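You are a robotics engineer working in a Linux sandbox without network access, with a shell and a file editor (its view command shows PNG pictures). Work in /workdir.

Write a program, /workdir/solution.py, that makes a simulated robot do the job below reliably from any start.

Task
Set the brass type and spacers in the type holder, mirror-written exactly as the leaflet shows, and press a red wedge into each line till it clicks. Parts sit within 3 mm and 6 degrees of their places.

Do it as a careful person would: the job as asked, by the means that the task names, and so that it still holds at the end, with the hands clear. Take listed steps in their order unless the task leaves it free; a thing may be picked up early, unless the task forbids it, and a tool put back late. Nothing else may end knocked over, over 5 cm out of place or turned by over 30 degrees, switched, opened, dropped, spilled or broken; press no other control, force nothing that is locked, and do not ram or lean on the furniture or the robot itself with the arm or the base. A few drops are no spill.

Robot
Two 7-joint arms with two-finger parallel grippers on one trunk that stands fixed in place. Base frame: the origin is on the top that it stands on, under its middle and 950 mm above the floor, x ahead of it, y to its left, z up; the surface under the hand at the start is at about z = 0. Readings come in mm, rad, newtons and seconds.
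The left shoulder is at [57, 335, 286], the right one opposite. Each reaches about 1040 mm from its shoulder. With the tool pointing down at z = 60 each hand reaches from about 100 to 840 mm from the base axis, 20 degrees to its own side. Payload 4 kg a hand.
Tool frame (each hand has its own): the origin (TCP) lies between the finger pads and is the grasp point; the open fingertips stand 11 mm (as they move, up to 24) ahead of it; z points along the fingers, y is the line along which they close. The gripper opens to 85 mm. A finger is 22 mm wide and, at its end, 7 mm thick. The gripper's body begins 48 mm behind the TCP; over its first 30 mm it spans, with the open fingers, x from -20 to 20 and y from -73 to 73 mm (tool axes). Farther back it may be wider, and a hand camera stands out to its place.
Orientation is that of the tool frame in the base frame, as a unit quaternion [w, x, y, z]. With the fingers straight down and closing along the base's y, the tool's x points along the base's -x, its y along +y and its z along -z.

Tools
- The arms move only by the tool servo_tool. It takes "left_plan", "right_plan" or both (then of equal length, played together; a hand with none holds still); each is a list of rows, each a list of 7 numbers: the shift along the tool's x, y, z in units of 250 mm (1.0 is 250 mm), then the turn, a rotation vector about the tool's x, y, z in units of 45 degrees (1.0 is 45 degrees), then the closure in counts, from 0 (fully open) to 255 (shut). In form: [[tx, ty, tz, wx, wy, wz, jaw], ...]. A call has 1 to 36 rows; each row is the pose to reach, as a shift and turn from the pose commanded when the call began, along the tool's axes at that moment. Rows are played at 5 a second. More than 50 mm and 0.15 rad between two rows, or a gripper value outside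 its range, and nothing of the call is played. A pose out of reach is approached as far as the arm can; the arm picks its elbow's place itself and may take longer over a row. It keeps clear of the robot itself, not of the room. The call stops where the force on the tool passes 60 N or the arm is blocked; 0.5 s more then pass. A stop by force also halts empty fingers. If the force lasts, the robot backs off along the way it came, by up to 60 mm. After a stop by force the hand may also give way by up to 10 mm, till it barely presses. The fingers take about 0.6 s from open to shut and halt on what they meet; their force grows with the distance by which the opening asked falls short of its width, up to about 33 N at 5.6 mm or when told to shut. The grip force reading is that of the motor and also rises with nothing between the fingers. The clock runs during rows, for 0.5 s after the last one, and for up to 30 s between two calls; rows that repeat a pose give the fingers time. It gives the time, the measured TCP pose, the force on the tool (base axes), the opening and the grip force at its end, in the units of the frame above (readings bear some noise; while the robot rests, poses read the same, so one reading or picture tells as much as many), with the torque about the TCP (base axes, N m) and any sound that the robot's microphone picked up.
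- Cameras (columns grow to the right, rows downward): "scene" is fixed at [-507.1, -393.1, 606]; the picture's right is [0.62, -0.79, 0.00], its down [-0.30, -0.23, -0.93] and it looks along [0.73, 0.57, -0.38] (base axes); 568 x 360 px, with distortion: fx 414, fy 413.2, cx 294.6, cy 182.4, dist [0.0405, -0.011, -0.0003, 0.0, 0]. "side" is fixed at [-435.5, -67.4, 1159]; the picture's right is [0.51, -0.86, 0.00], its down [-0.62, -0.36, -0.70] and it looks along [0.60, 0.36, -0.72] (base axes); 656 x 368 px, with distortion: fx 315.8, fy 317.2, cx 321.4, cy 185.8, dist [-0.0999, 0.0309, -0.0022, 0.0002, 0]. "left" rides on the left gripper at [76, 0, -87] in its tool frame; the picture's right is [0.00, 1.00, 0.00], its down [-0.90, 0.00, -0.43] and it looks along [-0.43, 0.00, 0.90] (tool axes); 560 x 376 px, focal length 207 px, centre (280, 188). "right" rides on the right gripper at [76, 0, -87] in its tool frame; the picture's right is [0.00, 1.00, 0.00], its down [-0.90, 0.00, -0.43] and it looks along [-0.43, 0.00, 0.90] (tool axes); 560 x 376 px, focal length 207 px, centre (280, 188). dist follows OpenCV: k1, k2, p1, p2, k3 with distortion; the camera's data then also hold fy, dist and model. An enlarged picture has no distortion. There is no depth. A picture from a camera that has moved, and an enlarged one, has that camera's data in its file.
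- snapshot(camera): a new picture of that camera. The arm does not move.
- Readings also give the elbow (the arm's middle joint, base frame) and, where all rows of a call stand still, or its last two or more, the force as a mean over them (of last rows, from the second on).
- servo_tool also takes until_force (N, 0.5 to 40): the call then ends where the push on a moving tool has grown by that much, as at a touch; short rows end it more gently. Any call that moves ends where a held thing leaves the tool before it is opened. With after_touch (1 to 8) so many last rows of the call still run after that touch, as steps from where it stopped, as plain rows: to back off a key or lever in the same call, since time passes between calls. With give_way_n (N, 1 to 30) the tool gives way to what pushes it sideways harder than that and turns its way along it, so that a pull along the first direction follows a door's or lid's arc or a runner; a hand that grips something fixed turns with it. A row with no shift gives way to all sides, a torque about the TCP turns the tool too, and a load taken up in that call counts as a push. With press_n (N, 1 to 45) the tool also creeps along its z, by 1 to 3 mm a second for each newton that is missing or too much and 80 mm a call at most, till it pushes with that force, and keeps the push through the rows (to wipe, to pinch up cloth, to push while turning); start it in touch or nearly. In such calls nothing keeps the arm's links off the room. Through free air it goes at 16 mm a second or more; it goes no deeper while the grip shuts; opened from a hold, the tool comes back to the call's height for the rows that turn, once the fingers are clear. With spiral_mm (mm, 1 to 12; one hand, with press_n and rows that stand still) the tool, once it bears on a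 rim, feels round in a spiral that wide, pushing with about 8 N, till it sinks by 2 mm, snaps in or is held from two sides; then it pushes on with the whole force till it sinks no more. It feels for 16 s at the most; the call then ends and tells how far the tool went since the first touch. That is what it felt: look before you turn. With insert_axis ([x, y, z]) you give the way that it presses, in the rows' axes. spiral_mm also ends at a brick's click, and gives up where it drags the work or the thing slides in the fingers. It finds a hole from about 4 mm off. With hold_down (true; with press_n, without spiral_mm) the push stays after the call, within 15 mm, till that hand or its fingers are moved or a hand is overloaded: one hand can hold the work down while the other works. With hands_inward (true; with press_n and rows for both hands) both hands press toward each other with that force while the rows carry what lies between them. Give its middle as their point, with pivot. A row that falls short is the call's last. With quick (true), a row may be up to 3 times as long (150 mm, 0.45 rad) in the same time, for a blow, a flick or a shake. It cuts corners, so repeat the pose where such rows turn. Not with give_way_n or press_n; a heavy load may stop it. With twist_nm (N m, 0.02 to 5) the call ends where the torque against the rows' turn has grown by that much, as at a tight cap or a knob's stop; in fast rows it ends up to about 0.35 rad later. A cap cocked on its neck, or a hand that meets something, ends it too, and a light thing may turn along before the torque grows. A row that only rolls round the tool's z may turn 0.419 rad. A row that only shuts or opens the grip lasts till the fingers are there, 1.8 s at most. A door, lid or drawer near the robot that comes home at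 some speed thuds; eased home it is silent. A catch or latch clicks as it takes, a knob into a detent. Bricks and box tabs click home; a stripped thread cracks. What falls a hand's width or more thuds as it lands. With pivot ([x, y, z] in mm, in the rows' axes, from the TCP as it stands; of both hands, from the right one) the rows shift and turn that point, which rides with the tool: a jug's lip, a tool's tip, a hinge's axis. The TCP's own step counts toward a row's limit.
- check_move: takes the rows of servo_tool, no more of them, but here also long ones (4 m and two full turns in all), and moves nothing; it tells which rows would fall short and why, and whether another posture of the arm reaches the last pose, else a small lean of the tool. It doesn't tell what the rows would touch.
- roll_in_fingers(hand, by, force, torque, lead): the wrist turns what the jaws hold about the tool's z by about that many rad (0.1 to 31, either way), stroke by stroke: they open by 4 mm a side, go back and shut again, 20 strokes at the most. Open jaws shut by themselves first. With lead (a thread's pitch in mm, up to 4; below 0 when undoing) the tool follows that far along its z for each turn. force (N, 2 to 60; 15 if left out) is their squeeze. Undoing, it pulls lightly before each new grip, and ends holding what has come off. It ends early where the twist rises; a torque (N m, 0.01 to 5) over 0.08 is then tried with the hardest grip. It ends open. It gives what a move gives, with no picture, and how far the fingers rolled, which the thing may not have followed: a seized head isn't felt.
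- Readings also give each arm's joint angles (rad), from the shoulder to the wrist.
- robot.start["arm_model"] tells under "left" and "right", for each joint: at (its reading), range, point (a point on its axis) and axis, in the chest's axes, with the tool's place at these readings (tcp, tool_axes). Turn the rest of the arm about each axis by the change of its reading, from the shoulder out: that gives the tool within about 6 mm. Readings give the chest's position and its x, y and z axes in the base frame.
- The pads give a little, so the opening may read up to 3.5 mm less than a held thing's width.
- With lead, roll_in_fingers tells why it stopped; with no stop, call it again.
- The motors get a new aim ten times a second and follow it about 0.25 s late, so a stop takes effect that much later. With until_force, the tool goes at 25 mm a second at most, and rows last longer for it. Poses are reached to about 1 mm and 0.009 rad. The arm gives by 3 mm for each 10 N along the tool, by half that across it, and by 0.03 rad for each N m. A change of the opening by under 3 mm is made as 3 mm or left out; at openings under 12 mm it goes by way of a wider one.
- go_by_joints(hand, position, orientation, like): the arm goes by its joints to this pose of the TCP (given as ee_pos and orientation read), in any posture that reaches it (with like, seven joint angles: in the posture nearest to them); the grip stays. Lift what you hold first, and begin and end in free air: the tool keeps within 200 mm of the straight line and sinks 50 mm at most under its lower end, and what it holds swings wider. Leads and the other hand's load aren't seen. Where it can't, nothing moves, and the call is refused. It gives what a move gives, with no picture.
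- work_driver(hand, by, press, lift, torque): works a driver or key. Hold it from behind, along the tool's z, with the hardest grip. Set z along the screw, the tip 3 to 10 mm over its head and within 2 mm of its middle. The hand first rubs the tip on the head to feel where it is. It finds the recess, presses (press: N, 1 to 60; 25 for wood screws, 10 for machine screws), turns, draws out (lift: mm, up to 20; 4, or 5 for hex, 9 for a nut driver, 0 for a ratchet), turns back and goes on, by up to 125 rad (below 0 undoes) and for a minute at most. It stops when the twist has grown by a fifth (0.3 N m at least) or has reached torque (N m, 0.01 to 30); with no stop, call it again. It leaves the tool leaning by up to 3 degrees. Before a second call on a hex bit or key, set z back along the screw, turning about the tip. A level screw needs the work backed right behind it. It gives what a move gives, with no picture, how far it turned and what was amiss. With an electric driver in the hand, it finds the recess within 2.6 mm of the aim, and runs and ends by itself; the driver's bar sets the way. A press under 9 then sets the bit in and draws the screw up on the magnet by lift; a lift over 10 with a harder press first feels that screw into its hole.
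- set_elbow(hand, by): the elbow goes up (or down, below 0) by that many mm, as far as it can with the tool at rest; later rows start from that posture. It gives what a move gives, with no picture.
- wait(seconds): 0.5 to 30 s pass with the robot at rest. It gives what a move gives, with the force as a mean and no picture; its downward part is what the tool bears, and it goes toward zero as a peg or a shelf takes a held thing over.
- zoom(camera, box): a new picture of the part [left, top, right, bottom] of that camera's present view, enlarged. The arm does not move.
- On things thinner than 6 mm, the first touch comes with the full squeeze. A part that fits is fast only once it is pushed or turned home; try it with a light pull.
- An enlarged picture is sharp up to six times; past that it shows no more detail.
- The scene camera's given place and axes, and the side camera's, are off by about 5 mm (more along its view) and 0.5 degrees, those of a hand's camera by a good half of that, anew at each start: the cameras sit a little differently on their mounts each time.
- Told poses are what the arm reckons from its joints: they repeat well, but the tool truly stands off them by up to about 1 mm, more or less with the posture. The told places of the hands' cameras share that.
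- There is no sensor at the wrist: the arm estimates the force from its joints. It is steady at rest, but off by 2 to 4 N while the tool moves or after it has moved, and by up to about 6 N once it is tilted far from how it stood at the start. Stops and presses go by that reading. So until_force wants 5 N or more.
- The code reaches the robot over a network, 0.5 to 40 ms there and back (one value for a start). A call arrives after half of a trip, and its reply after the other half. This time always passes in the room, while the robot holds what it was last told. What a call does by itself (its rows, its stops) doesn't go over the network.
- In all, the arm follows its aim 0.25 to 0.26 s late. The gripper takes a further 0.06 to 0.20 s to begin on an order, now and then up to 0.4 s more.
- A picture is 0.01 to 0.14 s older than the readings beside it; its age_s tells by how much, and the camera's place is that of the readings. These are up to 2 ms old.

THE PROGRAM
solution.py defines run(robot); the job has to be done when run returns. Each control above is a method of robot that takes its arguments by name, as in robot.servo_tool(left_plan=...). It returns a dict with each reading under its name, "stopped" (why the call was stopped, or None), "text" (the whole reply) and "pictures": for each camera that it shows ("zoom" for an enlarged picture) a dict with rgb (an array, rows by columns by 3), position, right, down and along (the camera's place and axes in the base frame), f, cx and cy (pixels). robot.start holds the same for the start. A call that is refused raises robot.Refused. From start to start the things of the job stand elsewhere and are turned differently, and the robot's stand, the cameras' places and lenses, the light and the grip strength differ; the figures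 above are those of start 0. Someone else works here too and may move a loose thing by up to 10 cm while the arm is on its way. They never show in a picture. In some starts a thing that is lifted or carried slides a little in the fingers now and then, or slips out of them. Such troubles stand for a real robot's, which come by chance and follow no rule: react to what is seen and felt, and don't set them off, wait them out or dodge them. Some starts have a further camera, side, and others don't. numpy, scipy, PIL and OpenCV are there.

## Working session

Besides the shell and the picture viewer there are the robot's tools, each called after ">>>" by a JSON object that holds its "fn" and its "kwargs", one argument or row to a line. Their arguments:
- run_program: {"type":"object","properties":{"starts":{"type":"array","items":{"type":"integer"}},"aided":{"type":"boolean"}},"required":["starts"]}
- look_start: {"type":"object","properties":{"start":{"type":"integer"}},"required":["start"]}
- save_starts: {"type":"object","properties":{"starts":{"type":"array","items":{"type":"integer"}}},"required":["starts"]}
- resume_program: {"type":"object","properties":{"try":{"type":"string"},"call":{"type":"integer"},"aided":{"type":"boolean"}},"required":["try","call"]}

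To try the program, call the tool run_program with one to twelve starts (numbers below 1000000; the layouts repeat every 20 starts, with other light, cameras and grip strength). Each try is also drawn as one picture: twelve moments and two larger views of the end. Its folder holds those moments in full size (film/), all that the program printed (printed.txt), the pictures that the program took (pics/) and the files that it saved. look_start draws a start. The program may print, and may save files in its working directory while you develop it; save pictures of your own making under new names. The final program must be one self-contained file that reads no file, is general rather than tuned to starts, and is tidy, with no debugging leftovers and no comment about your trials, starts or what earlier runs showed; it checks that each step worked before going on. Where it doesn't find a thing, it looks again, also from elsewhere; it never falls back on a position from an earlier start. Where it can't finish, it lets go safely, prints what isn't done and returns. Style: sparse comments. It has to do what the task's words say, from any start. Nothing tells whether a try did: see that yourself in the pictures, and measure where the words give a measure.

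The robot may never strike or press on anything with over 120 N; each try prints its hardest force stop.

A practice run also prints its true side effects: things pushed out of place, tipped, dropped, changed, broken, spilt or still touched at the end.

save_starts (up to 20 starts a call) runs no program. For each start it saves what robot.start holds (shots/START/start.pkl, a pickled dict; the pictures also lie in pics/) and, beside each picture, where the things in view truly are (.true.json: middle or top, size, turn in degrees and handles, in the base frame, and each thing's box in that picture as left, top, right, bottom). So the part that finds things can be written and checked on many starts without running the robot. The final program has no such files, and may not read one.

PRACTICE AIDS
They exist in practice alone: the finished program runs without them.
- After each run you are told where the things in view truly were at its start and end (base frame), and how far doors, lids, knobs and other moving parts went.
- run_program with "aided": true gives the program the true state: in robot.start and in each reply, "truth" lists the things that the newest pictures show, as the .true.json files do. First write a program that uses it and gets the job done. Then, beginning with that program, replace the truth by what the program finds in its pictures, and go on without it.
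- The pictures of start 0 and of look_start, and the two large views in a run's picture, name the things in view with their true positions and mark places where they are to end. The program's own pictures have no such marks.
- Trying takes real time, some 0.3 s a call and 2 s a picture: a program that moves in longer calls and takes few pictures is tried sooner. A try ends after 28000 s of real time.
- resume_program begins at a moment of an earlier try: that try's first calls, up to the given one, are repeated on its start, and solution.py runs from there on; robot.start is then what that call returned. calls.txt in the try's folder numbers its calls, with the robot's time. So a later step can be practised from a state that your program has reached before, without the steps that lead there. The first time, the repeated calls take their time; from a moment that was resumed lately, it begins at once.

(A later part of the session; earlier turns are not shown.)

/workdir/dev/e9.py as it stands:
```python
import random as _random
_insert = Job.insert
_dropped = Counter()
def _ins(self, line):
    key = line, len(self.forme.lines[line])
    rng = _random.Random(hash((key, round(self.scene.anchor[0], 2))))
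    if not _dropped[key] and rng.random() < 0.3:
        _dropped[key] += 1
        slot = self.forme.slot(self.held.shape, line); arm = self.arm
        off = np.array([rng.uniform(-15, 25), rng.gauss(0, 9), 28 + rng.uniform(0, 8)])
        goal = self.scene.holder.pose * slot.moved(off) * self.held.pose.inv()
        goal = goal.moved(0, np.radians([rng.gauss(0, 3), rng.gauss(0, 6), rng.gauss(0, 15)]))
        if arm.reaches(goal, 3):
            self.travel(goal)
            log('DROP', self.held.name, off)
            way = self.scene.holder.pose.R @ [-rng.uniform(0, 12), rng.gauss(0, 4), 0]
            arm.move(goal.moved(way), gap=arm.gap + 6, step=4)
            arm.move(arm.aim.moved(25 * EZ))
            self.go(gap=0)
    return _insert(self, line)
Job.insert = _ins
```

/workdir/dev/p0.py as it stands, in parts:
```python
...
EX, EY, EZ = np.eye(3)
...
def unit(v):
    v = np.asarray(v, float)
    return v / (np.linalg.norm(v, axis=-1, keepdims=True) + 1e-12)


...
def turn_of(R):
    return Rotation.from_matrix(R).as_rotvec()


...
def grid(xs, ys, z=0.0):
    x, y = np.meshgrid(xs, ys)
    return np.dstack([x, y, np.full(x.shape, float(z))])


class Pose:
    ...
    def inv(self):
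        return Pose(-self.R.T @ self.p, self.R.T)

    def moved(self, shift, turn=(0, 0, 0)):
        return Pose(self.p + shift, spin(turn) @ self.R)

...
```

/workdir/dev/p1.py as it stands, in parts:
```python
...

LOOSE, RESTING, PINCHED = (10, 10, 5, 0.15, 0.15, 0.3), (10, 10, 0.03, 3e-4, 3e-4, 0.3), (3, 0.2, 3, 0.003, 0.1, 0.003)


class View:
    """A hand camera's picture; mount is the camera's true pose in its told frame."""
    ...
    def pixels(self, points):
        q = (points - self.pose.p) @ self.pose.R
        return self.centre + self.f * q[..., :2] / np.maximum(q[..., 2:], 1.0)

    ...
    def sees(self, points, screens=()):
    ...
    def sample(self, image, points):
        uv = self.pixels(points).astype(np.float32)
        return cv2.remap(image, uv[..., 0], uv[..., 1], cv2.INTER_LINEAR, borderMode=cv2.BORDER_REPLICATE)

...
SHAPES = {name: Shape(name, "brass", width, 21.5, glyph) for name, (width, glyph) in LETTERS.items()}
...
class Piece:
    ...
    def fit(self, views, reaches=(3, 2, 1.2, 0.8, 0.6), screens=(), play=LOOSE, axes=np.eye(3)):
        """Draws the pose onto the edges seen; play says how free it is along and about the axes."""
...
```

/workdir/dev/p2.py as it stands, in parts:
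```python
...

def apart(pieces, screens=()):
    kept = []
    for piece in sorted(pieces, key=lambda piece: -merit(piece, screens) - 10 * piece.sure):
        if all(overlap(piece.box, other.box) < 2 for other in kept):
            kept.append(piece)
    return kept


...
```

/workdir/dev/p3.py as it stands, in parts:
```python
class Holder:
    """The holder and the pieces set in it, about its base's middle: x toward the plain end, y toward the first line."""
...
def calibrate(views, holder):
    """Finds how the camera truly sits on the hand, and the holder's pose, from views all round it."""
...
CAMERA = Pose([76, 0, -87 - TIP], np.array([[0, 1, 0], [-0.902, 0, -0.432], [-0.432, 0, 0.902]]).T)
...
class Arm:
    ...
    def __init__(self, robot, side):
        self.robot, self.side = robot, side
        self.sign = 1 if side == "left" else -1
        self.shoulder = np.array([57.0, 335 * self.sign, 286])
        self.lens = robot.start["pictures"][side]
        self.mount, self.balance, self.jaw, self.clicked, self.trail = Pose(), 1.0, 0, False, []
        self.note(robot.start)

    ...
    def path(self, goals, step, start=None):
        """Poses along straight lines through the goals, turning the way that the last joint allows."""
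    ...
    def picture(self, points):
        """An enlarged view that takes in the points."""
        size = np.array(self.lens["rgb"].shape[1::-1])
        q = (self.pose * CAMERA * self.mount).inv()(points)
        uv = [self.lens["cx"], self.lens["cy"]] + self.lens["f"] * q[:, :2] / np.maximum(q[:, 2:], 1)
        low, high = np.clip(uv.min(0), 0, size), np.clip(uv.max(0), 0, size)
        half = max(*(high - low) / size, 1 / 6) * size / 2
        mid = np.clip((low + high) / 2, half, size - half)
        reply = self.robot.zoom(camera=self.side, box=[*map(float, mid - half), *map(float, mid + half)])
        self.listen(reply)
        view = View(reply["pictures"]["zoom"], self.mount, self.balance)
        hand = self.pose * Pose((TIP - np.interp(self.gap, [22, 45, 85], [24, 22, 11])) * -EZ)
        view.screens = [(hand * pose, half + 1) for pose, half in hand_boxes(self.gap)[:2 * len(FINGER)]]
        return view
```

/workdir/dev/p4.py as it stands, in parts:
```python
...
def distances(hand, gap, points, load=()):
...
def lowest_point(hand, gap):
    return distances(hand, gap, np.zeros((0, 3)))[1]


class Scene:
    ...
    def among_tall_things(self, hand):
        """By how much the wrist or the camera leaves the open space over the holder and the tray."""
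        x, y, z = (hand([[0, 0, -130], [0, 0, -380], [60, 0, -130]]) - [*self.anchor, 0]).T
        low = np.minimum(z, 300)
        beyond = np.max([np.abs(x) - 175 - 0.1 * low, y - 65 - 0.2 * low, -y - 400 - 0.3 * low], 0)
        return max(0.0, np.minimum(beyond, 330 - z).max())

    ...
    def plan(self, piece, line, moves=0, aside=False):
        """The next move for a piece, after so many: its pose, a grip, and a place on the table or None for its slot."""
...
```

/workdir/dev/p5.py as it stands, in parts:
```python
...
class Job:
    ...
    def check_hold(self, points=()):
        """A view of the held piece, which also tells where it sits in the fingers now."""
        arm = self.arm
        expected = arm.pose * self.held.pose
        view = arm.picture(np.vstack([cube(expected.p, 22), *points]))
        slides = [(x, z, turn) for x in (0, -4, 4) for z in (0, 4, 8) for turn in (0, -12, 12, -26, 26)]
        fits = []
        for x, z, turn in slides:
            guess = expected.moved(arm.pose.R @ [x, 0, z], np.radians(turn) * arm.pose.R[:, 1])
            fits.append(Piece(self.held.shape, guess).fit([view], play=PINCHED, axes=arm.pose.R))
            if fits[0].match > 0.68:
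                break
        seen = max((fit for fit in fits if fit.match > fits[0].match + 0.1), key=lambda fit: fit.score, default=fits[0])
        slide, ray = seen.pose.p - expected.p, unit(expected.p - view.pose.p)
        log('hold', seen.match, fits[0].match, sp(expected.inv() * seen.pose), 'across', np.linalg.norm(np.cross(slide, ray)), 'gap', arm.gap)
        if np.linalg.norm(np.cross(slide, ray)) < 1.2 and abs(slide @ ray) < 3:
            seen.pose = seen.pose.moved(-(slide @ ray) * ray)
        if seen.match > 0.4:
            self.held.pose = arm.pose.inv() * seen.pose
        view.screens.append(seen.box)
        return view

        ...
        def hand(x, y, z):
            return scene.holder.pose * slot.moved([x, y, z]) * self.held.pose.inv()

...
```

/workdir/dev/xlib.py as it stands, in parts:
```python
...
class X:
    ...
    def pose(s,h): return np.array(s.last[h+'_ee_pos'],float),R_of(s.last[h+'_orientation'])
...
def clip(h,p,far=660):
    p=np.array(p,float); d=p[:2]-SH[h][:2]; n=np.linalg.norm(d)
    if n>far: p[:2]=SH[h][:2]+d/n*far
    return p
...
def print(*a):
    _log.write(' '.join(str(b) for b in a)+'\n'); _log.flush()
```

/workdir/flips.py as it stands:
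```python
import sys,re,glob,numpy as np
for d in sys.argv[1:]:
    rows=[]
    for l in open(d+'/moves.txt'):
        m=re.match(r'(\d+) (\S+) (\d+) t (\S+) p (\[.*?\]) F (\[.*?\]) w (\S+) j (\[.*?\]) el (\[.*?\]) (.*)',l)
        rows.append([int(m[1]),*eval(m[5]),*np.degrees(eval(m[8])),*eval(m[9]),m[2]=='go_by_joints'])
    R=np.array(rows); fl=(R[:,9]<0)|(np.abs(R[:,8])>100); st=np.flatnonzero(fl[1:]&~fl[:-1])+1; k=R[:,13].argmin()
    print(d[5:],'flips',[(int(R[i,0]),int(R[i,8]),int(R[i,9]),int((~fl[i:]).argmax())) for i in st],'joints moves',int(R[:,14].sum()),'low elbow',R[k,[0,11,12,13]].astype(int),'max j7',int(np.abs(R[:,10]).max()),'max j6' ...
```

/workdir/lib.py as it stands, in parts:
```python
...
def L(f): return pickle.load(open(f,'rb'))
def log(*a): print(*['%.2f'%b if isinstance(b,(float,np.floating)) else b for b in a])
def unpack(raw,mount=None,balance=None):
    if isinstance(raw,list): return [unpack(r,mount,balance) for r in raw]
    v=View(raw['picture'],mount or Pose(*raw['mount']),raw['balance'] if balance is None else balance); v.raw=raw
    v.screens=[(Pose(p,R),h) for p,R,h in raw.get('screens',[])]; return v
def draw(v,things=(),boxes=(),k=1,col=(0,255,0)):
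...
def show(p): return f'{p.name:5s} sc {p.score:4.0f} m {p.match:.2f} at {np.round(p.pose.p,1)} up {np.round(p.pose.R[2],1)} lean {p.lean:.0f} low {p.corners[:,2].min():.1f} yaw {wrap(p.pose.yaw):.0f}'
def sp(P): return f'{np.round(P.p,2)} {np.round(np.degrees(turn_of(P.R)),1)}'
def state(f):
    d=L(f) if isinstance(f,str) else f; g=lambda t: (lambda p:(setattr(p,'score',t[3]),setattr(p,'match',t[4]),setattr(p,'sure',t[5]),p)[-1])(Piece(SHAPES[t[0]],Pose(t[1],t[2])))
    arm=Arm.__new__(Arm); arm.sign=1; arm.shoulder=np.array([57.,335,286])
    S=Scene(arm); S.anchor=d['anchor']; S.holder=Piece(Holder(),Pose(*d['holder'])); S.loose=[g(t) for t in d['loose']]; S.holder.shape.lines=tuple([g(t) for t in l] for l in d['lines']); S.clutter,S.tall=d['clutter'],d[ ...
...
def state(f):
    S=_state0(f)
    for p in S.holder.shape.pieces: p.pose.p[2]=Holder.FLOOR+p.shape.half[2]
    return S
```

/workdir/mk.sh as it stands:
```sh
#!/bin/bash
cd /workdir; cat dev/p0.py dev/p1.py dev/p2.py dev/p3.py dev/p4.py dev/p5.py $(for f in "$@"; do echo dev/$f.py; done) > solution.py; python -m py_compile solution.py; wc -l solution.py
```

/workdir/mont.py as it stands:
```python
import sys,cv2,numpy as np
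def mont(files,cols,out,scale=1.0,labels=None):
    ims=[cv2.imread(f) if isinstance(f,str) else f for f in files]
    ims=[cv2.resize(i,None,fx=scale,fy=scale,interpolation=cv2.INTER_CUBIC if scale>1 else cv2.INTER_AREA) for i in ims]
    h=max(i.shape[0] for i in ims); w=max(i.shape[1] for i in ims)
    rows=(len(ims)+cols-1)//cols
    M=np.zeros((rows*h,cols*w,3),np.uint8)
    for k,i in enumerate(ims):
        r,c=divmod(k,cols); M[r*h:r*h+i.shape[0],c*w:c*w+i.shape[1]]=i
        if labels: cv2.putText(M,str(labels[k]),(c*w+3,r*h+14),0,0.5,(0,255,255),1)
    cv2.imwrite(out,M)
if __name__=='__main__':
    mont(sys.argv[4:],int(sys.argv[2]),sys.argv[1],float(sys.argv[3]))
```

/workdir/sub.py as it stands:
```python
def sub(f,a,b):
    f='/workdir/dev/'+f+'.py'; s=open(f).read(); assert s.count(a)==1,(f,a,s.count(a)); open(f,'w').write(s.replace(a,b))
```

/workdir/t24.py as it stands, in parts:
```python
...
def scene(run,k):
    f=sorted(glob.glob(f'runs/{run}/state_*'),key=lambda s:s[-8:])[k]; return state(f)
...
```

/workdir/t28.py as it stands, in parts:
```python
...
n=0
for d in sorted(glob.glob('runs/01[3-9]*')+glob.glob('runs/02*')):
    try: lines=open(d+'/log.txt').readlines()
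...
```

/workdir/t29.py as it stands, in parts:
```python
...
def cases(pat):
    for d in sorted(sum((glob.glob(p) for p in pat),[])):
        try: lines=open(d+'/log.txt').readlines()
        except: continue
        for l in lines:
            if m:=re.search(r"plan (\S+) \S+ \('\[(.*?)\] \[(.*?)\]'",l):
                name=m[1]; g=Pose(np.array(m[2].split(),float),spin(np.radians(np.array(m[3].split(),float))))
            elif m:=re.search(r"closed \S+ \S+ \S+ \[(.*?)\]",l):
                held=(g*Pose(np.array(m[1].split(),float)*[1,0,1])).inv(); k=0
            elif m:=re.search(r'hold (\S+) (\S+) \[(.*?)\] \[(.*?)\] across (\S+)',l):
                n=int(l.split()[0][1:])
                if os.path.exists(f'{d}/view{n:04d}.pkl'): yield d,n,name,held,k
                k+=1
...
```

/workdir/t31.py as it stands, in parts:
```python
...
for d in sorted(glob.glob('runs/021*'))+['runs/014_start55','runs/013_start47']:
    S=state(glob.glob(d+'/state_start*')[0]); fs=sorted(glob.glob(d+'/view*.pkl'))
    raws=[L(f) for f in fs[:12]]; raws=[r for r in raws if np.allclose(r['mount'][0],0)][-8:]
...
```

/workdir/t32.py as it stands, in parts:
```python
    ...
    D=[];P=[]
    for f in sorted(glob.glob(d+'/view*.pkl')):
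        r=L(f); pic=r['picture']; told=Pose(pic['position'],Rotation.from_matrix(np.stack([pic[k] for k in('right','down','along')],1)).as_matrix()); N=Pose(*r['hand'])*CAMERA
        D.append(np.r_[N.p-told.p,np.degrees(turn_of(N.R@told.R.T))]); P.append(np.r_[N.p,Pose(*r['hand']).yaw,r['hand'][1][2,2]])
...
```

```bash
cd /workdir; cp -r dev dev_021; cat > ed.py <<'EOF'
from sub import sub
sub('p1', '''LOOSE, RESTING, PINCHED = (10, 10, 5, 0.15, 0.15, 0.3), (10, 10, 0.03, 3e-4, 3e-4, 0.3), (3, 0.2, 3, 0.003, 0.1, 0.003)
''', '''LOOSE, RESTING = (10, 10, 5, 0.15, 0.15, 0.3), (10, 10, 0.03, 3e-4, 3e-4, 0.3)
GRIPPED, PINCHED = (1, 0.4, 3, 0.003, 0.03, 0.003), (3, 0.4, 3, 0.003, 0.1, 0.003)
''')
sub('p2', '''def apart(pieces, screens=()):''', '''def in_the_fingers(piece, view, hand):
    """Refits a held piece; mostly it has stayed or sunk straight down, seldom it has been twisted."""
    def best(guesses, play):
        fits = (Piece(piece.shape, guess).fit([view], (2, 1.2, 0.8, 0.6), play=play, axes=hand.R) for guess in guesses)
        return max(fits, key=lambda fit: fit.match - 0.02 * np.linalg.norm(fit.pose.p - piece.pose.p))

    seen = best([piece.pose.moved(-depth * EZ) for depth in np.arange(0, 11, 2.5)], GRIPPED)
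    if seen.match < 0.55:
        twists = product((0, -4, 4), (0, 4, 8), np.radians([0, -12, 12, -26, 26]))
        twisted = best([piece.pose.moved(hand.R @ [x, 0, z], turn * hand.R[:, 1]) for x, z, turn in twists], PINCHED)
        seen = twisted if twisted.match > seen.match + 0.25 else seen
    # One view tells little about a shift along the line of sight.
    slide, ray = seen.pose.p - piece.pose.p, unit(piece.pose.p - view.pose.p)
    if np.linalg.norm(np.cross(slide, ray)) < 1.2:
        seen.pose = seen.pose.moved(-(slide @ ray) * ray)
    return seen


def apart(pieces, screens=()):''')
s=open('dev/p5.py').read()
a=s.index('        slides = [(x, z, turn) for x in'); b=s.index('        if seen.match > 0.4:')
s=s[:a]+'''        seen = in_the_fingers(Piece(self.held.shape, expected), view, arm.pose)
        log('hold', seen.match, seen.match, sp(expected.inv() * seen.pose), 'across', np.linalg.norm(np.cross(seen.pose.p - expected.p, unit(expected.p - view.pose.p))), 'gap', arm.gap)
'''+s[b:]
open('dev/p5.py','w').write(s)
sub('p3', '''        self.mount, self.balance, self.jaw, self.clicked, self.trail = Pose(), 1.0, 0, False, []
''', '''        self.mount, self.balance, self.offsets = Pose(), 1.0, []
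        self.jaw, self.clicked, self.trail = 0, False, []
''')
sub('p3', '''        view = View(reply["pictures"]["zoom"], self.mount, self.balance)
''', '''        picture = reply["pictures"]["zoom"]
        # The camera's told place is brought into step with the hand's.
        self.offsets.append((self.pose * CAMERA).p - picture["position"])
        view = View(dict(picture, position=picture["position"] + np.mean(self.offsets, 0)), self.mount, self.balance)
''')
EOF
python ed.py; cat > t30.py <<'EOF'
from t29 import *
import collections
M=collections.defaultdict(list); cal={}
def fixed(r,off): return dict(r,picture=dict(r['picture'],position=np.array(r['picture']['position'])+off))
for d,n,name,held,k in cases(['runs/01[3-9]*','runs/02*']):
    if d not in cal:
        raws=[L(f) for f in sorted(glob.glob(d+'/view*.pkl'))[:40]]
        off=np.mean([(Pose(*r['hand'])*CAMERA).p-r['picture']['position'] for r in raws],0)
        S=state(glob.glob(d+'/state_start*')[0]); vs=[unpack(fixed(r,off)) for r in raws if np.allclose(r['mount'][0],0)][-8:]
        cal[d]=off,calibrate(vs,Piece(Holder(),S.holder.pose))
    off,mount=cal[d]; r=L(f'{d}/view{n:04d}.pkl'); v=unpack(fixed(r,off),mount); H=Pose(*r['hand']); E=H*held; a=in_the_fingers(Piece(SHAPES[name],E),v,H)
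    s=(a.pose.p-E.p)@H.R; t=np.degrees(turn_of(a.pose.R@E.R.T))@H.R[:,1]
    M['y'].append(abs(s[1])); M[name if name in('wedge','thin','wide') else 'letter'+str(int(a.standing))].append(a.match)
    if k==0 and (a.match<0.5 or np.linalg.norm(s)>2.5 or abs(t)>3): print(d[5:].replace('_start',':'),n,name,'%.2f'%a.match,np.round(s,1),'rot %.0f'%t,'dz %.1f'%(a.pose.p-E.p)[2])
print({k:(len(v),np.round(np.percentile(v,[1,10,50,90]),2).tolist()) for k,v in M.items()})
EOF
time python t30.py
```

```text
013:40 164 A 0.78 [-0.4  0.1 -0.3] rot -3 dz -0.2
013:40 311 O 0.82 [-0.6  0.1  4.2] rot -1 dz -4.2
013:47 189 M 0.75 [-0.4 -0.6  2.9] rot -2 dz -2.9
013:50 364 O 0.49 [-0.6 -0.1 -0.4] rot 0 dz 0.4
014:48 214 I 0.77 [0.8 0.  0.6] rot -28 dz -0.6
014:55 360 T 0.69 [-3.  -0.2  2.3] rot 2 dz -2.3
014:56 333 thin 0.77 [-0.8 -0.2  6.1] rot -2 dz -6.1
017:62 133 A 0.82 [-0.3  0.2  3.2] rot -1 dz -3.2
017:62 147 N 0.76 [-0.2 -0.   4.1] rot -1 dz -4.1
020:64 119 R 0.27 [-0.  -0.2 -0. ] rot 0 dz 0.0
020:64 325 I 0.39 [ 0.  -0.4  0. ] rot 0 dz -0.0
020:64 346 I 0.36 [ 0.3 -0.4  0.2] rot 1 dz -0.2
020:64 367 I 0.43 [-0.1 -0.4 -0.1] rot 0 dz 0.1
020:64 388 I 0.36 [-0.5 -0.4  3.2] rot -1 dz -3.2
020:64 430 I 0.39 [ 0.4 -0.4  0.3] rot 1 dz -0.3
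020:64 451 I 0.44 [-0.3 -0.4 -0.2] rot -0 dz 0.2
020:64 472 I 0.41 [-0.3 -0.4 -0.2] rot -0 dz 0.2
020:64 535 I 0.36 [ 0.2 -0.5  0.1] rot 0 dz -0.1
020:64 556 I 0.47 [-0.1 -0.4 -0.1] rot 1 dz 0.1
020:74 197 R 0.44 [-0.7  0.1 -0.5] rot 1 dz 0.5
020:74 338 R 0.41 [ 0.  -0.2  0. ] rot 2 dz 0.0
020:74 521 N 0.49 [-0.1  0.  -0.1] rot 0 dz 0.1
021:60 256 M 0.49 [-0.2  0.1 -0.2] rot -0 dz 0.2
021:61 355 S 0.80 [ 1.  -0.   0.7] rot 12 dz -1.1
021:61 404 O 0.84 [-0.1  0.1  3.2] rot -2 dz -3.2
021:61 1058 wedge 0.79 [0.1 0.3 4.6] rot -1 dz -4.5
021:63 555 O 0.86 [0.2 0.1 3.7] rot -3 dz -3.7
{'y': (835, [0.0, 0.02, 0.14, 0.36]), 'letter1': (543, [0.72, 0.76, 0.81, 0.84]), 'letter0': (52, [0.32, 0.39, 0.65, 0.74]), 'wedge': (143, [0.59, 0.72, 0.83, 0.88]), 'wide': (61, [0.54, 0.64, 0.73, 0.78]), 'thin': (36, [0.64, 0.73, 0.78, 0.82])}
real	0m53.012s
user	0m51.139s
sys	0m0.938s
```

```bash
cd /workdir; cat > t30.py <<'EOF'
from t29 import *
import collections
M=collections.defaultdict(list); cal={}
def fixed(r,off): return dict(r,picture=dict(r['picture'],position=np.array(r['picture']['position'])+off))
src=open('dev/p2.py').read(); a=src.index('def in_the_fingers'); exec(src[a:src.index('    # One view tells')]+'    return seen\n')
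for d,n,name,held,k in cases(['runs/01[3-9]*','runs/02*']):
    if d not in cal:
        raws=[L(f) for f in sorted(glob.glob(d+'/view*.pkl'))[:40]]
        off=np.mean([(Pose(*r['hand'])*CAMERA).p-r['picture']['position'] for r in raws],0)
        S=state(glob.glob(d+'/state_start*')[0]); vs=[unpack(fixed(r,off)) for r in raws if np.allclose(r['mount'][0],0)][-8:]
        cal[d]=off,calibrate(vs,Piece(Holder(),S.holder.pose))
    off,mount=cal[d]; r=L(f'{d}/view{n:04d}.pkl'); v=unpack(fixed(r,off),mount); H=Pose(*r['hand']); E=H*held; a=in_the_fingers(Piece(SHAPES[name],E),v,H)
    s=a.pose.p-E.p; ray=unit(E.p-v.pose.p); ac=np.linalg.norm(np.cross(s,ray))
    if k==0 and np.linalg.norm(s)<2.2: M[name if name in('wedge','thin','wide') else 'letter'+str(int(a.standing))].append([s@ray,ac])
    if k==0 and np.linalg.norm(s)>2.2: print(d[5:].replace('_start',':'),n,name,'%.2f'%a.match,np.round(s@H.R,1),'along %.1f across %.1f'%(s@ray,ac),'off ray %.0f'%np.degrees(np.arccos(-ray[2])))
print({k:(len(v),np.round(np.mean(v,0),2).tolist(),np.round(np.std(v,0),2).tolist()) for k,v in M.items()})
EOF
time python t30.py
```

```text
013:40 164 A 0.78 [-1.8  0.   1.7] along 2.4 across 0.5 off ray 20
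013:40 191 A 0.80 [-0.7  0.1  3.1] along 2.9 across 1.2 off ray 34
013:40 311 O 0.82 [-0.6  0.1  4.2] along 3.7 across 1.9 off ray 35
013:40 487 M 0.75 [-1.1 -0.1  3. ] along 3.1 across 0.8 off ray 34
013:47 101 B 0.83 [-0.7 -0.3  2.9] along 2.9 across 1.0 off ray 33
013:47 189 M 0.75 [-0.4 -0.6  2.9] along 2.7 across 1.4 off ray 33
013:47 291 O 0.84 [-0.8 -0.3  3. ] along 3.0 across 1.0 off ray 33
013:50 532 wide 0.80 [-0.8 -0.1  2.5] along 2.5 across 0.8 off ray 36
014:48 519 wedge 0.88 [-1.6 -0.1  2.6] along 3.0 across 0.1 off ray 23
014:51 397 wedge 0.89 [-1.8 -0.3  2.3] along 2.9 across 0.4 off ray 22
014:55 360 T 0.69 [-3.  -0.2  2.3] along 3.6 across 1.3 off ray 33
014:56 142 I 0.82 [-0.6 -0.2  3.2] along 3.1 across 1.1 off ray 32
014:56 333 thin 0.77 [-0.8 -0.2  6.1] along 5.6 across 2.5 off ray 32
017:62 133 A 0.82 [-0.3  0.2  3.2] along 2.8 across 1.5 off ray 33
017:62 147 N 0.76 [-0.2 -0.   4.1] along 3.6 across 2.0 off ray 33
017:64 141 I 0.79 [-0.7 -0.5  2.2] along 2.2 across 0.8 off ray 31
020:64 203 B 0.82 [-1.3  0.3  3.4] along 3.6 across 0.7 off ray 32
020:64 304 I 0.58 [-0.5 -0.5  2.4] along 2.3 across 1.1 off ray 33
020:64 388 I 0.36 [-0.5 -0.4  3.2] along 3.0 across 1.5 off ray 34
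020:74 436 N 0.70 [-0.8 -0.3  2.6] along 2.6 across 0.8 off ray 33
021:60 341 wedge 0.87 [ 0.2 -0.2  2.5] along 1.9 across 1.6 off ray 22
021:61 355 S 0.80 [-4.1  0.   7.9] along 8.9 across 1.2 off ray 75
021:61 404 O 0.84 [-0.1  0.1  3.2] along 2.7 across 1.7 off ray 33
021:61 602 thin 0.76 [-0.6  0.   2.5] along 2.4 across 0.9 off ray 34
021:61 718 thin 0.64 [-1.8  0.   2.7] along 3.2 across 0.1 off ray 17
021:61 1058 wedge 0.79 [0.1 0.3 4.6] along 3.8 across 2.5 off ray 40
021:63 302 O 0.84 [-0.6 -0.1  2.5] along 2.4 across 0.8 off ray 33
021:63 555 O 0.86 [0.2 0.1 3.7] along 3.0 across 2.1 off ray 33
{'letter1': (452, [0.56, 0.5], [0.43, 0.29]), 'letter0': (48, [1.06, 0.41], [0.57, 0.23]), 'wedge': (127, [0.41, 0.44], [0.48, 0.3]), 'wide': (59, [1.04, 0.36], [0.52, 0.2]), 'thin': (31, [0.36, 0.45], [0.51, 0.27])}
real	0m55.082s
user	0m53.597s
sys	0m0.615s
```

```bash
cd /workdir; cat > ed.py <<'EOF'
from sub import sub
sub('p2', '''    if np.linalg.norm(np.cross(slide, ray)) < 1.2:
''', '''    if abs(slide @ ray) < 2 or abs(unit(slide) @ ray) > 0.98:
''')
EOF
python ed.py; cat > t33.py <<'EOF'
from lib import *
d='runs/021_start63'; print(sorted(os.path.basename(f) for f in glob.glob(d+'/near06*')))
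n=L(sorted(glob.glob(d+'/near063*'))[0]); S=state(n['state']); c=S.clutter; w=np.array([276.9,-12])
v=view(d,634); I=draw(v,k=2)
near=c[np.linalg.norm(c[:,:2]-w,axis=1)<45]; print(len(near),near[:,2].max() if len(near) else '')
vs=unpack(n['views']); ims=[]
for u in (v,vs[0],vs[2]):
    I=draw(u,k=1.3)
    for p in (u.pixels(near)+.5)*1.3: cv2.circle(I,tuple(np.int32(p)),2,(0,255,0),-1)
    ims.append(I)
P=grid(np.arange(200,400,.4),np.arange(80,-120,-.4),12); sv=unpack(L(sorted(glob.glob(d+'/survey*'))[0])['views'])
best=max(sv,key=lambda u:u.sees(P[::20,::20]).sum()); T=np.ascontiguousarray(best.sample(best.rgb,P).clip(0,255).astype(np.uint8)[...,::-1])
for p in c: cv2.circle(T,(int((p[0]-200)/.4),int((80-p[1])/.4)),1,(0,255,0),-1)
mont(ims+[T],2,'o.png',0.9)
EOF
python t33.py
```

```text
['near0609.pkl', 'near0632.pkl', 'near0647.pkl', 'near0662.pkl', 'near0677.pkl']
112 12.0
```

View /workdir/o.png

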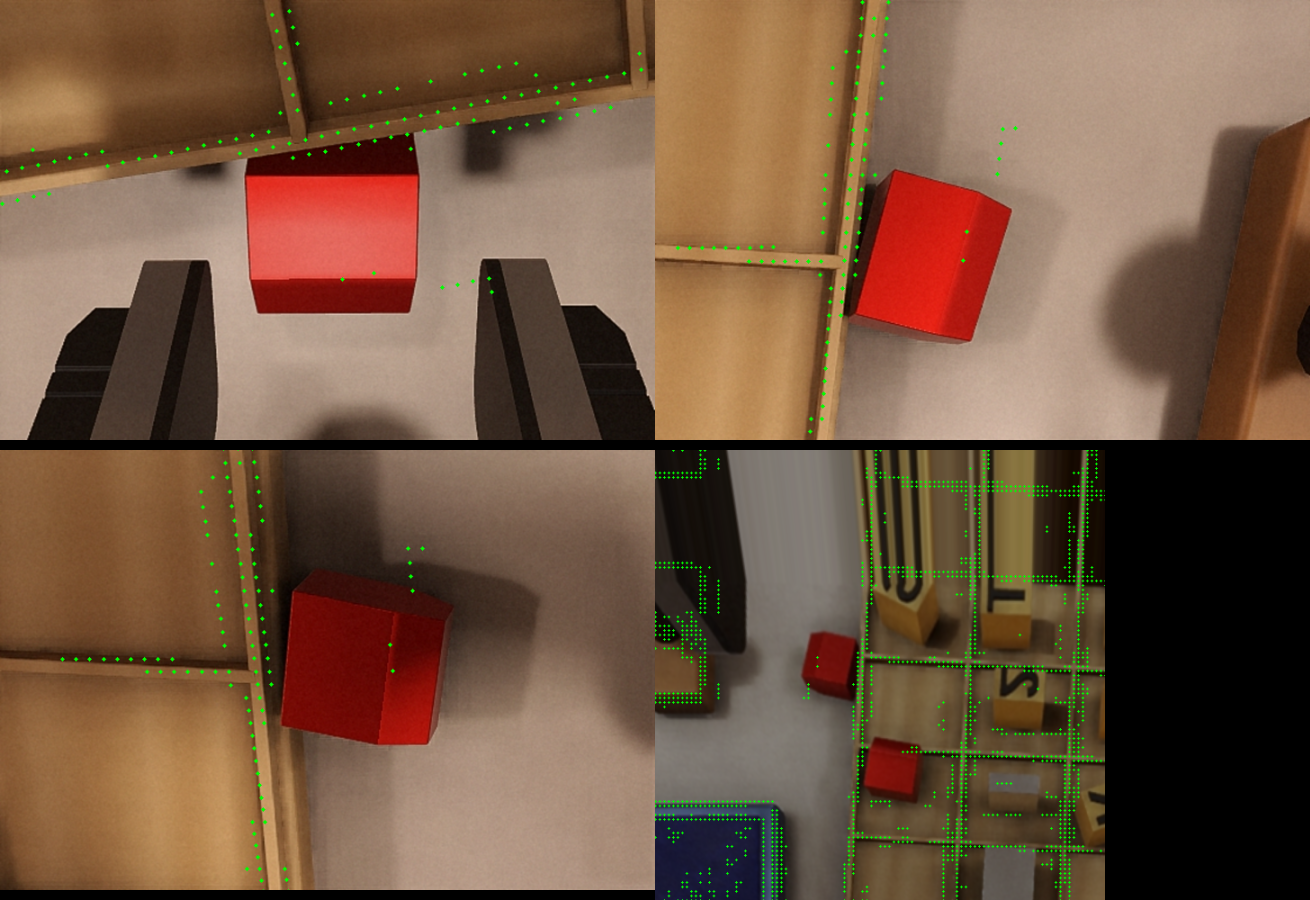

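```bash
cd /workdir; cat > ed.py <<'EOF'
from sub import sub
sub('p4', '''        repeats = sum(abs(hand.R[:, 1] @ other.R[:, 1]) > 0.9 and np.linalg.norm(hand.p - other.p) < 25
                      and lowest < lowest_point(other, grip.gap) + 1 for other in self.failed)
        return (strain + 3 * max(0, 3 - room) + max(0, floor + 4 - lowest) + 12 * self.among_tall_things(hand) + 50 * repeats
                + 1.5 * (distances(hand, grip.gap, self.clutter)[0] < 1).sum())
''', '''        repeats = sum(np.interp(np.linalg.norm(hand.p - other.p), [2, 5, 25], [100, 50, 0]) for other in self.failed
                      if abs(hand.R[:, 1] @ other.R[:, 1]) > 0.9 and lowest < lowest_point(other, grip.gap) + 1)
        brushes = np.clip(2.5 - distances(hand, grip.gap, self.clutter)[0], 0, 2.5).sum()
        return strain + 3 * max(0, 3 - room) + max(0, floor + 4 - lowest) + 12 * self.among_tall_things(hand) + repeats + brushes
''')
sub('p5', '''            scene.failed.append(arm.pose)
''', '''            scene.failed.append(hand)
''')
EOF
python ed.py; cat t26.py; cat > t33.py <<'EOF'
from lib import *
d='runs/021_start63'
n=L(d+'/near0647.pkl'); S=state(n['state'])
w=[p for p in S.loose if np.linalg.norm(p.pose.p[:2]-[276.9,-12])<10][0]; print(show(w))
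for k in range(3):
    pose,g,goal=S.plan(w,1); H=pose*g.hand; print(H.p,H.yaw,(distances(H,g.gap,S.clutter)[0]<1).sum()); S.failed.append(H)
EOF
python t33.py
```

```text
from t24 import *
for run in sys.argv[1:]:
    S=state(glob.glob(f'runs/{run}/state_start*')[0]); out=[]; t=time.time()
    S.loose=[p for p in S.loose if p.score>25]
    for line,names in enumerate(LINES):
      for n in names:
        c=sorted((p for p in S.loose if p.name==n),key=lambda p:(not p.sure,not p.upright,-p.score))
        if c:
            p=c[0]; r=S.plan(p,line)
            if r is None: out.append(n+':NONE'+str([q.name for q in S.neighbours(p)]))
            elif r[2] is not None and p.standing: out.append('%s:stage/%d'%(n,r[1].tilt))
            elif r[1].area<45: out.append('%s:area%.0f'%(n,r[1].area))
            S.loose.remove(p)
        S.holder.shape.add(SHAPES[n],line,S.holder.shape.slot(SHAPES[n],line).p[0])
    print(run[9:],*out,end=' | ',flush=True)
wedge sc   59 m 0.67 at [276.9 -12.    6.5] up [-1. -0. -0.] lean 0 low 0.0 yaw -13
plan wedge 76.07 ('[ 2.45  0.   -4.35] [127.3   0.  127.3]', 154, 30.0, np.True_) [481.   257.     6.45] [ 69.3  69.3 -69.3]
[272.61 -11.01   4.  ] -192.51272313514164 4
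plan wedge 76.71 ('[ 0.05  0.   -0.35] [127.3   0.  127.3]', 137, 30.0, np.True_) [481.   257.     6.45] [ 69.3  69.3 -69.3]
[276.52 -11.88   6.4 ] -192.51272313514164 4
plan wedge 78.54 ('[-2.35  0.   -0.35] [127.3   0.  127.3]', 82, 30.0, np.True_) [481.   257.     6.45] [ 69.3  69.3 -69.3]
[276.52 -11.88   8.8 ] -192.51272313514164 4
```

```bash
cd /workdir; cat >> dev/e9.py <<'EOF'
_pick = Job.pick
_moved = []
def _pk(self, piece, grip):
    rng = _random.Random(round(self.scene.anchor[0]))
    when = rng.randrange(2, 17)
    if not _moved and len(self.forme.pieces) == when:
        _moved.append(1); a = rng.uniform(0, 6.28); r = rng.choice([8, 25, 60, 90])
        self.scene.holder.pose = self.scene.holder.pose.moved(r * np.array([np.cos(a), 0.6 * np.sin(a), 0]), [0, 0, rng.uniform(-0.2, 0.2)])
        log('HOLDER BELIEF MOVED', r, a)
    return _pick(self, piece, grip)
Job.pick = _pk
EOF
sed -i 's/rng.random() < 0.3/rng.random() < 0.25/' dev/e9.py; ./mk.sh dbg e9
```

```text
1874 solution.py
```

>>> {"fn": "run_program", "kwargs": {
  "starts": [74,64,69,41],
  "aided": true
}}

```text
start 74: the program ran to its end; ended at 1865 s after 1144 calls; force stops 0; side effects: none; picture: runs/022_start74/film.png
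truly, at the start (base frame, mm): type holder middle [300.0, 240.0, 13.0], turned -90.0 degrees; brass letter u middle [397.0, 131.0, 12.0], turned -55.0 degrees; brass letter r middle [353.0, -118.0, 21.0], turned -89.0 degrees; brass letter b middle [396.0, 43.0, 21.0], turned -89.0 degrees; brass letter a middle [395.0, 83.0, 21.0], turned -89.0 degrees; brass letter n middle [349.0, 42.0, 21.0], turned -89.0 degrees; brass letter i middle [398.0, -37.0, 21.0], turned -89.0 degrees; brass letter s middle [301.0, 80.0, 21.0], turned -89.0 degrees; brass letter m middle [400.0, -117.0, 21.0], turned -89.0 degrees; brass letter o middle [212.0, 92.0, 15.0], turned -82.0 degrees; wide spacer middle [258.0, -81.0, 19.0], turned 118.0 degrees; brass letter t middle [302.0, 40.0, 21.0], turned -89.0 degrees; brass letter o middle [347.0, 8.0, 21.0], turned -179.0 degrees; brass letter m middle [348.0, 82.0, 21.0], turned -89.0 degrees; brass letter o middle [352.0, -78.0, 21.0], turned -89.0 degrees; thin spacer middle [343.0, 123.0, 10.0], turned 62.0 degrees
truly, at the end (base frame, mm): type holder middle [300.0, 240.0, 13.0], turned -90.0 degrees; brass letter u middle [324.0, 168.0, 28.0], turned -90.0 degrees; brass letter r middle [324.0, 184.0, 28.0], turned -90.0 degrees; brass letter b middle [324.0, 201.0, 28.0], turned -90.0 degrees; brass letter a middle [324.0, 219.0, 28.0], turned -90.0 degrees; brass letter n middle [324.0, 235.0, 28.0], turned -90.0 degrees; brass letter i middle [324.0, 247.0, 28.0], turned 90.0 degrees; brass letter s middle [324.0, 260.0, 28.0], turned -90.0 degrees; brass letter m middle [324.0, 277.0, 28.0], turned -90.0 degrees; brass letter o middle [276.0, 248.0, 28.0], turned 90.0 degrees; wide spacer middle [276.0, 173.0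, 26.0], turned 90.0 degrees; brass letter t middle [276.0, 194.0, 28.0], turned -90.0 degrees; brass letter o middle [276.0, 210.0, 28.0], turned 90.0 degrees; brass letter m middle [276.0, 229.0, 28.0], turned -90.0 degrees; brass letter o middle [324.0, 296.0, 28.0], turned -90.0 degrees; thin spacer middle [276.0, 261.0, 26.0], turned -90.0 degrees
Both lines are set and their wedges have clicked.

start 64: the program ran to its end; ended at 3604 s after 2522 calls; force stops 0; side effects: none; picture: runs/022_start64/film.png
truly, at the start (base frame, mm): type holder middle [301.0, 95.0, 13.0], turned -86.0 degrees; brass letter u middle [300.0, -69.0, 21.0], turned 39.0 degrees; brass letter r middle [349.0, -265.0, 21.0], turned -90.0 degrees; brass letter b middle [310.0, -28.0, 12.0], turned 148.0 degrees; brass letter a middle [353.0, -140.0, 21.0], turned -137.0 degrees; brass letter n middle [349.0, -105.0, 21.0], turned -90.0 degrees; brass letter i middle [309.0, -152.0, 21.0], turned -107.0 degrees; brass letter s middle [196.0, -124.0, 11.0], turned 100.0 degrees; brass letter m middle [396.0, -265.0, 21.0], turned -90.0 degrees; brass letter o middle [206.0, -55.0, 9.0], turned 156.0 degrees; wide spacer middle [302.0, -265.0, 19.0], turned -90.0 degrees; brass letter t middle [350.0, -184.0, 21.0], turned -47.0 degrees; brass letter o middle [253.0, -25.0, 12.0], turned 90.0 degrees; brass letter m middle [349.0, -65.0, 21.0], turned -90.0 degrees; brass letter o middle [349.0, -225.0, 21.0], turned -90.0 degrees; thin spacer middle [302.0, -225.0, 19.0], turned -90.0 degrees
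truly, at the end (base frame, mm): type holder middle [301.0, 95.0, 13.0], turned -86.0 degrees; brass letter u middle [330.0, 25.0, 28.0], turned -86.0 degrees; brass letter r middle [329.0, 41.0, 28.0], turned -86.0 degrees; brass letter b middle [328.0, 58.0, 28.0], turned -86.0 degrees; brass letter a middle [327.0, 76.0, 28.0], turned -86.0 degrees; brass letter n middle [325.0, 92.0, 28.0], turned -86.0 degrees; brass letter i middle [278.0, 91.0, 25.0], turned 8.0 degrees; brass letter s middle [196.0, -124.0, 11.0], turned 100.0 degrees; brass letter m middle [396.0, -265.0, 21.0], turned -90.0 degrees; brass letter o middle [206.0, -55.0, 9.0], turned 156.0 degrees; wide spacer middle [302.0, -265.0, 19.0], turned -90.0 degrees; brass letter t middle [350.0, -184.0, 21.0], turned -47.0 degrees; brass letter o middle [253.0, -25.0, 12.0], turned 90.0 degrees; brass letter m middle [349.0, -65.0, 21.0], turned -90.0 degrees; brass letter o middle [349.0, -225.0, 21.0], turned -90.0 degrees; thin spacer middle [302.0, -225.0, 19.0], turned -90.0 degrees
Not done: the I could not be set in line 1; line 1 still lacks I S M O wedge; line 2 still lacks wide T O M O thin 2 wide wedge

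start 69: the program ran to its end; ended at 1759 s after 1074 calls; force stops 1, the hardest at 84 N; side effects: none; picture: runs/022_start69/film.png
truly, at the start (base frame, mm): type holder middle [365.0, 296.0, 13.0], turned -86.0 degrees; brass letter u middle [306.0, -65.0, 21.0], turned -50.0 degrees; brass letter r middle [359.0, -17.0, 21.0], turned 95.0 degrees; brass letter b middle [446.0, 95.0, 21.0], turned -90.0 degrees; brass letter a middle [446.0, 135.0, 21.0], turned -90.0 degrees; brass letter n middle [377.0, 184.0, 8.0], turned -5.0 degrees; brass letter i middle [362.0, -53.0, 21.0], turned 103.0 degrees; brass letter s middle [352.0, 135.0, 21.0], turned -90.0 degrees; brass letter m middle [445.0, -65.0, 21.0], turned -90.0 degrees; brass letter o middle [399.0, 55.0, 21.0], turned -90.0 degrees; wide spacer middle [422.0, 171.0, 10.0], turned 177.0 degrees; brass letter t middle [352.0, 95.0, 21.0], turned -90.0 degrees; brass letter o middle [399.0, 15.0, 21.0], turned -90.0 degrees; brass letter m middle [461.0, 171.0, 12.0], turned -113.0 degrees; brass letter o middle [400.0, -65.0, 21.0], turned -19.0 degrees; thin spacer middle [312.0, -16.0, 19.0], turned -127.0 degrees
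truly, at the end (base frame, mm): type holder middle [365.0, 296.0, 13.0], turned -86.0 degrees; brass letter u middle [394.0, 225.0, 28.0], turned -86.0 degrees; brass letter r middle [393.0, 242.0, 28.0], turned -86.0 degrees; brass letter b middle [391.0, 259.0, 28.0], turned -86.0 degrees; brass letter a middle [390.0, 277.0, 28.0], turned -86.0 degrees; brass letter n middle [389.0, 293.0, 28.0], turned 94.0 degrees; brass letter i middle [389.0, 305.0, 28.0], turned 94.0 degrees; brass letter s middle [387.0, 317.0, 28.0], turned -86.0 degrees; brass letter m middle [387.0, 335.0, 28.0], turned -86.0 degrees; brass letter o middle [340.0, 303.0, 28.0], turned -86.0 degrees; wide spacer middle [346.0, 228.0, 26.0], turned 94.0 degrees; brass letter t middle [344.0, 248.0, 28.0], turned -86.0 degrees; brass letter o middle [343.0, 265.0, 28.0], turned -86.0 degrees; brass letter m middle [342.0, 284.0, 28.0], turned -86.0 degrees; brass letter o middle [385.0, 354.0, 28.0], turned -86.0 degrees; thin spacer middle [339.0, 316.0, 26.0], turned -86.0 degrees
Both lines are set and their wedges have clicked.

start 41: the program ran to its end; ended at 1725 s after 1032 calls; force stops 0; side effects: none; picture: runs/022_start41/film.png
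truly, at the start (base frame, mm): type holder middle [300.0, 190.0, 13.0], turned -90.0 degrees; brass letter u middle [321.0, -132.0, 21.0], turned 94.0 degrees; brass letter r middle [364.0, -172.0, 21.0], turned -88.0 degrees; brass letter b middle [364.0, 26.0, 21.0], turned -95.0 degrees; brass letter a middle [410.0, -6.0, 21.0], turned 33.0 degrees; brass letter n middle [262.0, -21.0, 21.0], turned 77.0 degrees; brass letter i middle [409.0, -91.0, 21.0], turned -88.0 degrees; brass letter s middle [208.0, -63.0, 11.0], turned 91.0 degrees; brass letter m middle [411.0, -170.0, 21.0], turned -88.0 degrees; brass letter o middle [276.0, -134.0, 21.0], turned -172.0 degrees; wide spacer middle [317.0, -173.0, 19.0], turned -88.0 degrees; brass letter t middle [313.0, -13.0, 21.0], turned -88.0 degrees; brass letter o middle [362.0, -92.0, 21.0], turned -88.0 degrees; brass letter m middle [269.0, 73.0, 12.0], turned -10.0 degrees; brass letter o middle [371.0, -20.0, 21.0], turned -94.0 degrees; thin spacer middle [227.0, 80.0, 10.0], turned 31.0 degrees
truly, at the end (base frame, mm): type holder middle [300.0, 190.0, 13.0], turned -90.0 degrees; brass letter u middle [324.0, 118.0, 28.0], turned -90.0 degrees; brass letter r middle [324.0, 134.0, 28.0], turned -90.0 degrees; brass letter b middle [324.0, 151.0, 28.0], turned -90.0 degrees; brass letter a middle [324.0, 169.0, 28.0], turned -90.0 degrees; brass letter n middle [324.0, 185.0, 28.0], turned -90.0 degrees; brass letter i middle [324.0, 197.0, 28.0], turned -90.0 degrees; brass letter s middle [324.0, 210.0, 28.0], turned -90.0 degrees; brass letter m middle [324.0, 227.0, 28.0], turned -90.0 degrees; brass letter o middle [276.0, 160.0, 28.0], turned 90.0 degrees; wide spacer middle [276.0, 123.0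, 26.0], turned -90.0 degrees; brass letter t middle [276.0, 144.0, 28.0], turned -90.0 degrees; brass letter o middle [276.0, 198.0, 28.0], turned 90.0 degrees; brass letter m middle [276.0, 179.0, 28.0], turned -90.0 degrees; brass letter o middle [324.0, 246.0, 28.0], turned -90.0 degrees; thin spacer middle [276.0, 211.0, 26.0], turned -90.0 degrees
Both lines are set and their wedges have clicked.
```

```bash
cd /workdir; grep -c leant runs/022*/moves.txt; python flips.py runs/022*; for d in runs/022*; do echo "## $d"; grep -E "DROP|BELIEF|LOST|MISHAP|TRAVEL|Error|holder [0-9]|SET" $d/log.txt | sed -E 's/^\[([0-9]+) [0-9]+\]/\1/; s/File .solution.py., line [0-9]+, in//' | awk '{printf "%s %s %s; ", $1,$2,$3}'; echo; done; grep -n "passed 60\|passes\|force on the tool pass" runs/022_start69/moves.txt | cut -c1-400
```

```text
runs/022_start41/moves.txt:0
runs/022_start64/moves.txt:0
runs/022_start69/moves.txt:0
runs/022_start74/moves.txt:0
022_start41 flips [] joints moves 0 low elbow [755 157 -70 372] max j7 163 max j6 90
022_start64 flips [] joints moves 19 low elbow [195 248 -30 396] max j7 148 max j6 118
022_start69 flips [(770, -102, 25, 3)] joints moves 0 low elbow [1034  220  -55  341] max j7 151 max j6 99
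022_start74 flips [] joints moves 0 low elbow [150 138 -81 320] max j7 158 max j6 88
## runs/022_start41
5 holder 0.87; 79 SET U; 94 SET R; 108 SET B; 122 SET A; 129 DROP N; 132 LOST N; 133 MISHAP go; 228 SET N; 228 HOLDER BELIEF; 238 holder 0.53; 240 holder 0.84; 248 SET I; 308 SET S; 322 SET M; 336 SET O; 358 SET wedge; 379 DROP wide; 382 LOST wide; 383 MISHAP go; 441 SET wide; 448 DROP T; 451 LOST T; 452 MISHAP go; 522 SET T; 536 SET O; 571 SET M; 578 DROP O; 581 LOST O; 582 MISHAP go; 666 SET O; 689 SET thin; 697 DROP 2; 700 LOST 2; 701 MISHAP go; 832 SET 2; 876 SET wide; 936 DROP wedge; 939 LOST wedge; 940 MISHAP go; 1019 SET wedge; 
## runs/022_start64
5 holder 0.85; 76 SET U; 83 DROP R; 86 LOST R; 87 MISHAP go; 141 LOST R; 142 MISHAP go; 271 SET R; 286 SET B; 300 SET A; 307 DROP N; 310 LOST N; 311 MISHAP go; 338 SET N; 345 DROP I; 348 LOST I; 349 MISHAP go; 524 TRAVEL failed; 527 TRAVEL failed; 533 TRAVEL failed; 534 MISHAP travel; 629 TRAVEL failed; 632 TRAVEL failed; 638 TRAVEL failed; 639 MISHAP travel; 742 TRAVEL failed; 745 TRAVEL failed; 751 TRAVEL failed; 752 MISHAP travel; 855 TRAVEL failed; 858 TRAVEL failed; 864 TRAVEL failed; 865 MISHAP travel; 968 TRAVEL failed; 971 TRAVEL failed; 977 TRAVEL failed; 978 MISHAP travel; 1081 TRAVEL failed; 1084 TRAVEL failed; 1090 TRAVEL failed; 1091 MISHAP travel; 1194 TRAVEL failed; 1197 TRAVEL failed; 1203 TRAVEL failed; 1204 MISHAP travel; 1299 TRAVEL failed; 1302 TRAVEL failed; 1308 TRAVEL failed; 1309 MISHAP travel; 1404 TRAVEL failed; 1407 TRAVEL failed; 1413 TRAVEL failed; 1414 MISHAP travel; 1517 TRAVEL failed; 1520 TRAVEL failed; 1526 TRAVEL failed; 1527 MISHAP travel; 1622 TRAVEL failed; 1625 TRAVEL failed; 1631 TRAVEL failed; 1632 MISHAP travel; 1727 TRAVEL failed; 1730 TRAVEL failed; 1736 TRAVEL failed; 1737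 MISHAP travel; 1840 TRAVEL failed; 1843 TRAVEL failed; 1849 TRAVEL failed; 1850 MISHAP travel; 1953 TRAVEL failed; 1956 TRAVEL failed; 1962 TRAVEL failed; 1963 MISHAP travel; 2066 TRAVEL failed; 2069 TRAVEL failed; 2075 TRAVEL failed; 2076 MISHAP travel; 2179 TRAVEL failed; 2182 TRAVEL failed; 2188 TRAVEL failed; 2189 MISHAP travel; 2284 TRAVEL failed; 2287 TRAVEL failed; 2293 TRAVEL failed; 2294 MISHAP travel; 2397 TRAVEL failed; 2400 TRAVEL failed; 2406 TRAVEL failed; 2407 MISHAP travel; 2510 TRAVEL failed; 2513 TRAVEL failed; 2519 TRAVEL failed; 2520 MISHAP travel; 
## runs/022_start69
6 holder 0.83; 77 SET U; 85 DROP R; 88 LOST R; 89 MISHAP go; 177 SET R; 191 SET B; 198 DROP A; 201 LOST A; 202 MISHAP go; 287 SET A; 361 SET N; 368 DROP I; 371 LOST I; 372 MISHAP go; 433 SET I; 447 SET S; 461 SET M; 475 SET O; 497 SET wedge; 525 SET wide; 539 SET T; 553 SET O; 560 DROP M; 563 LOST M; 564 MISHAP go; 624 SET M; 624 HOLDER BELIEF; 631 DROP O; 634 LOST O; 635 MISHAP go; 651 holder 0.56; 654 holder 0.70; 758 TRAVEL failed; 823 SET O; 831 DROP thin; 834 LOST thin; 835 MISHAP go; 917 SET thin; 979 SET 2; 993 SET wide; 1061 SET wedge; 
## runs/022_start74
6 holder 0.81; 77 SET U; 84 DROP R; 87 LOST R; 88 MISHAP go; 177 SET R; 185 LOST B; 186 MISHAP go; 209 SET B; 223 SET A; 230 DROP N; 233 LOST N; 234 MISHAP go; 261 SET N; 268 LOST I; 269 MISHAP go; 285 DROP I; 288 LOST I; 289 MISHAP go; 315 MISHAP pick; 408 SET I; 422 SET S; 436 SET M; 450 SET O; 472 SET wedge; 492 DROP wide; 495 LOST wide; 496 MISHAP go; 544 SET wide; 544 HOLDER BELIEF; 554 holder 0.45; 556 holder 0.48; 558 holder 0.50; 560 LOST T; 561 MISHAP go; 576 holder 0.69; 593 MISHAP pick; 636 MISHAP pick; 712 SET T; 726 SET O; 733 DROP M; 736 LOST M; 737 MISHAP go; 813 LOST M; 814 MISHAP go; 890 SET M; 925 SET O; 939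 SET thin; 948 LOST 2; 949 MISHAP go; 968 LOST 2; 969 MISHAP go; 1029 SET 2; 1064 SET wide; 1131 SET wedge; 
516:758 servo_tool 19 t 1242.8 p [596.5, 282.9, 146.1] F [-0.4, 0.7, 7.9] w 32.4 j [0.253, 0.517, -0.042, 1.923, 0.951, 0.463, 1.412] el [262.0, 282.8, 652.0] ['stops so far: 1, the hardest at 84 N', 'stopped in row 17 (left hand): the force on the tool passed its limit at 84 N (the readings are from after the stop); the commanded pose is now the measured one']
```

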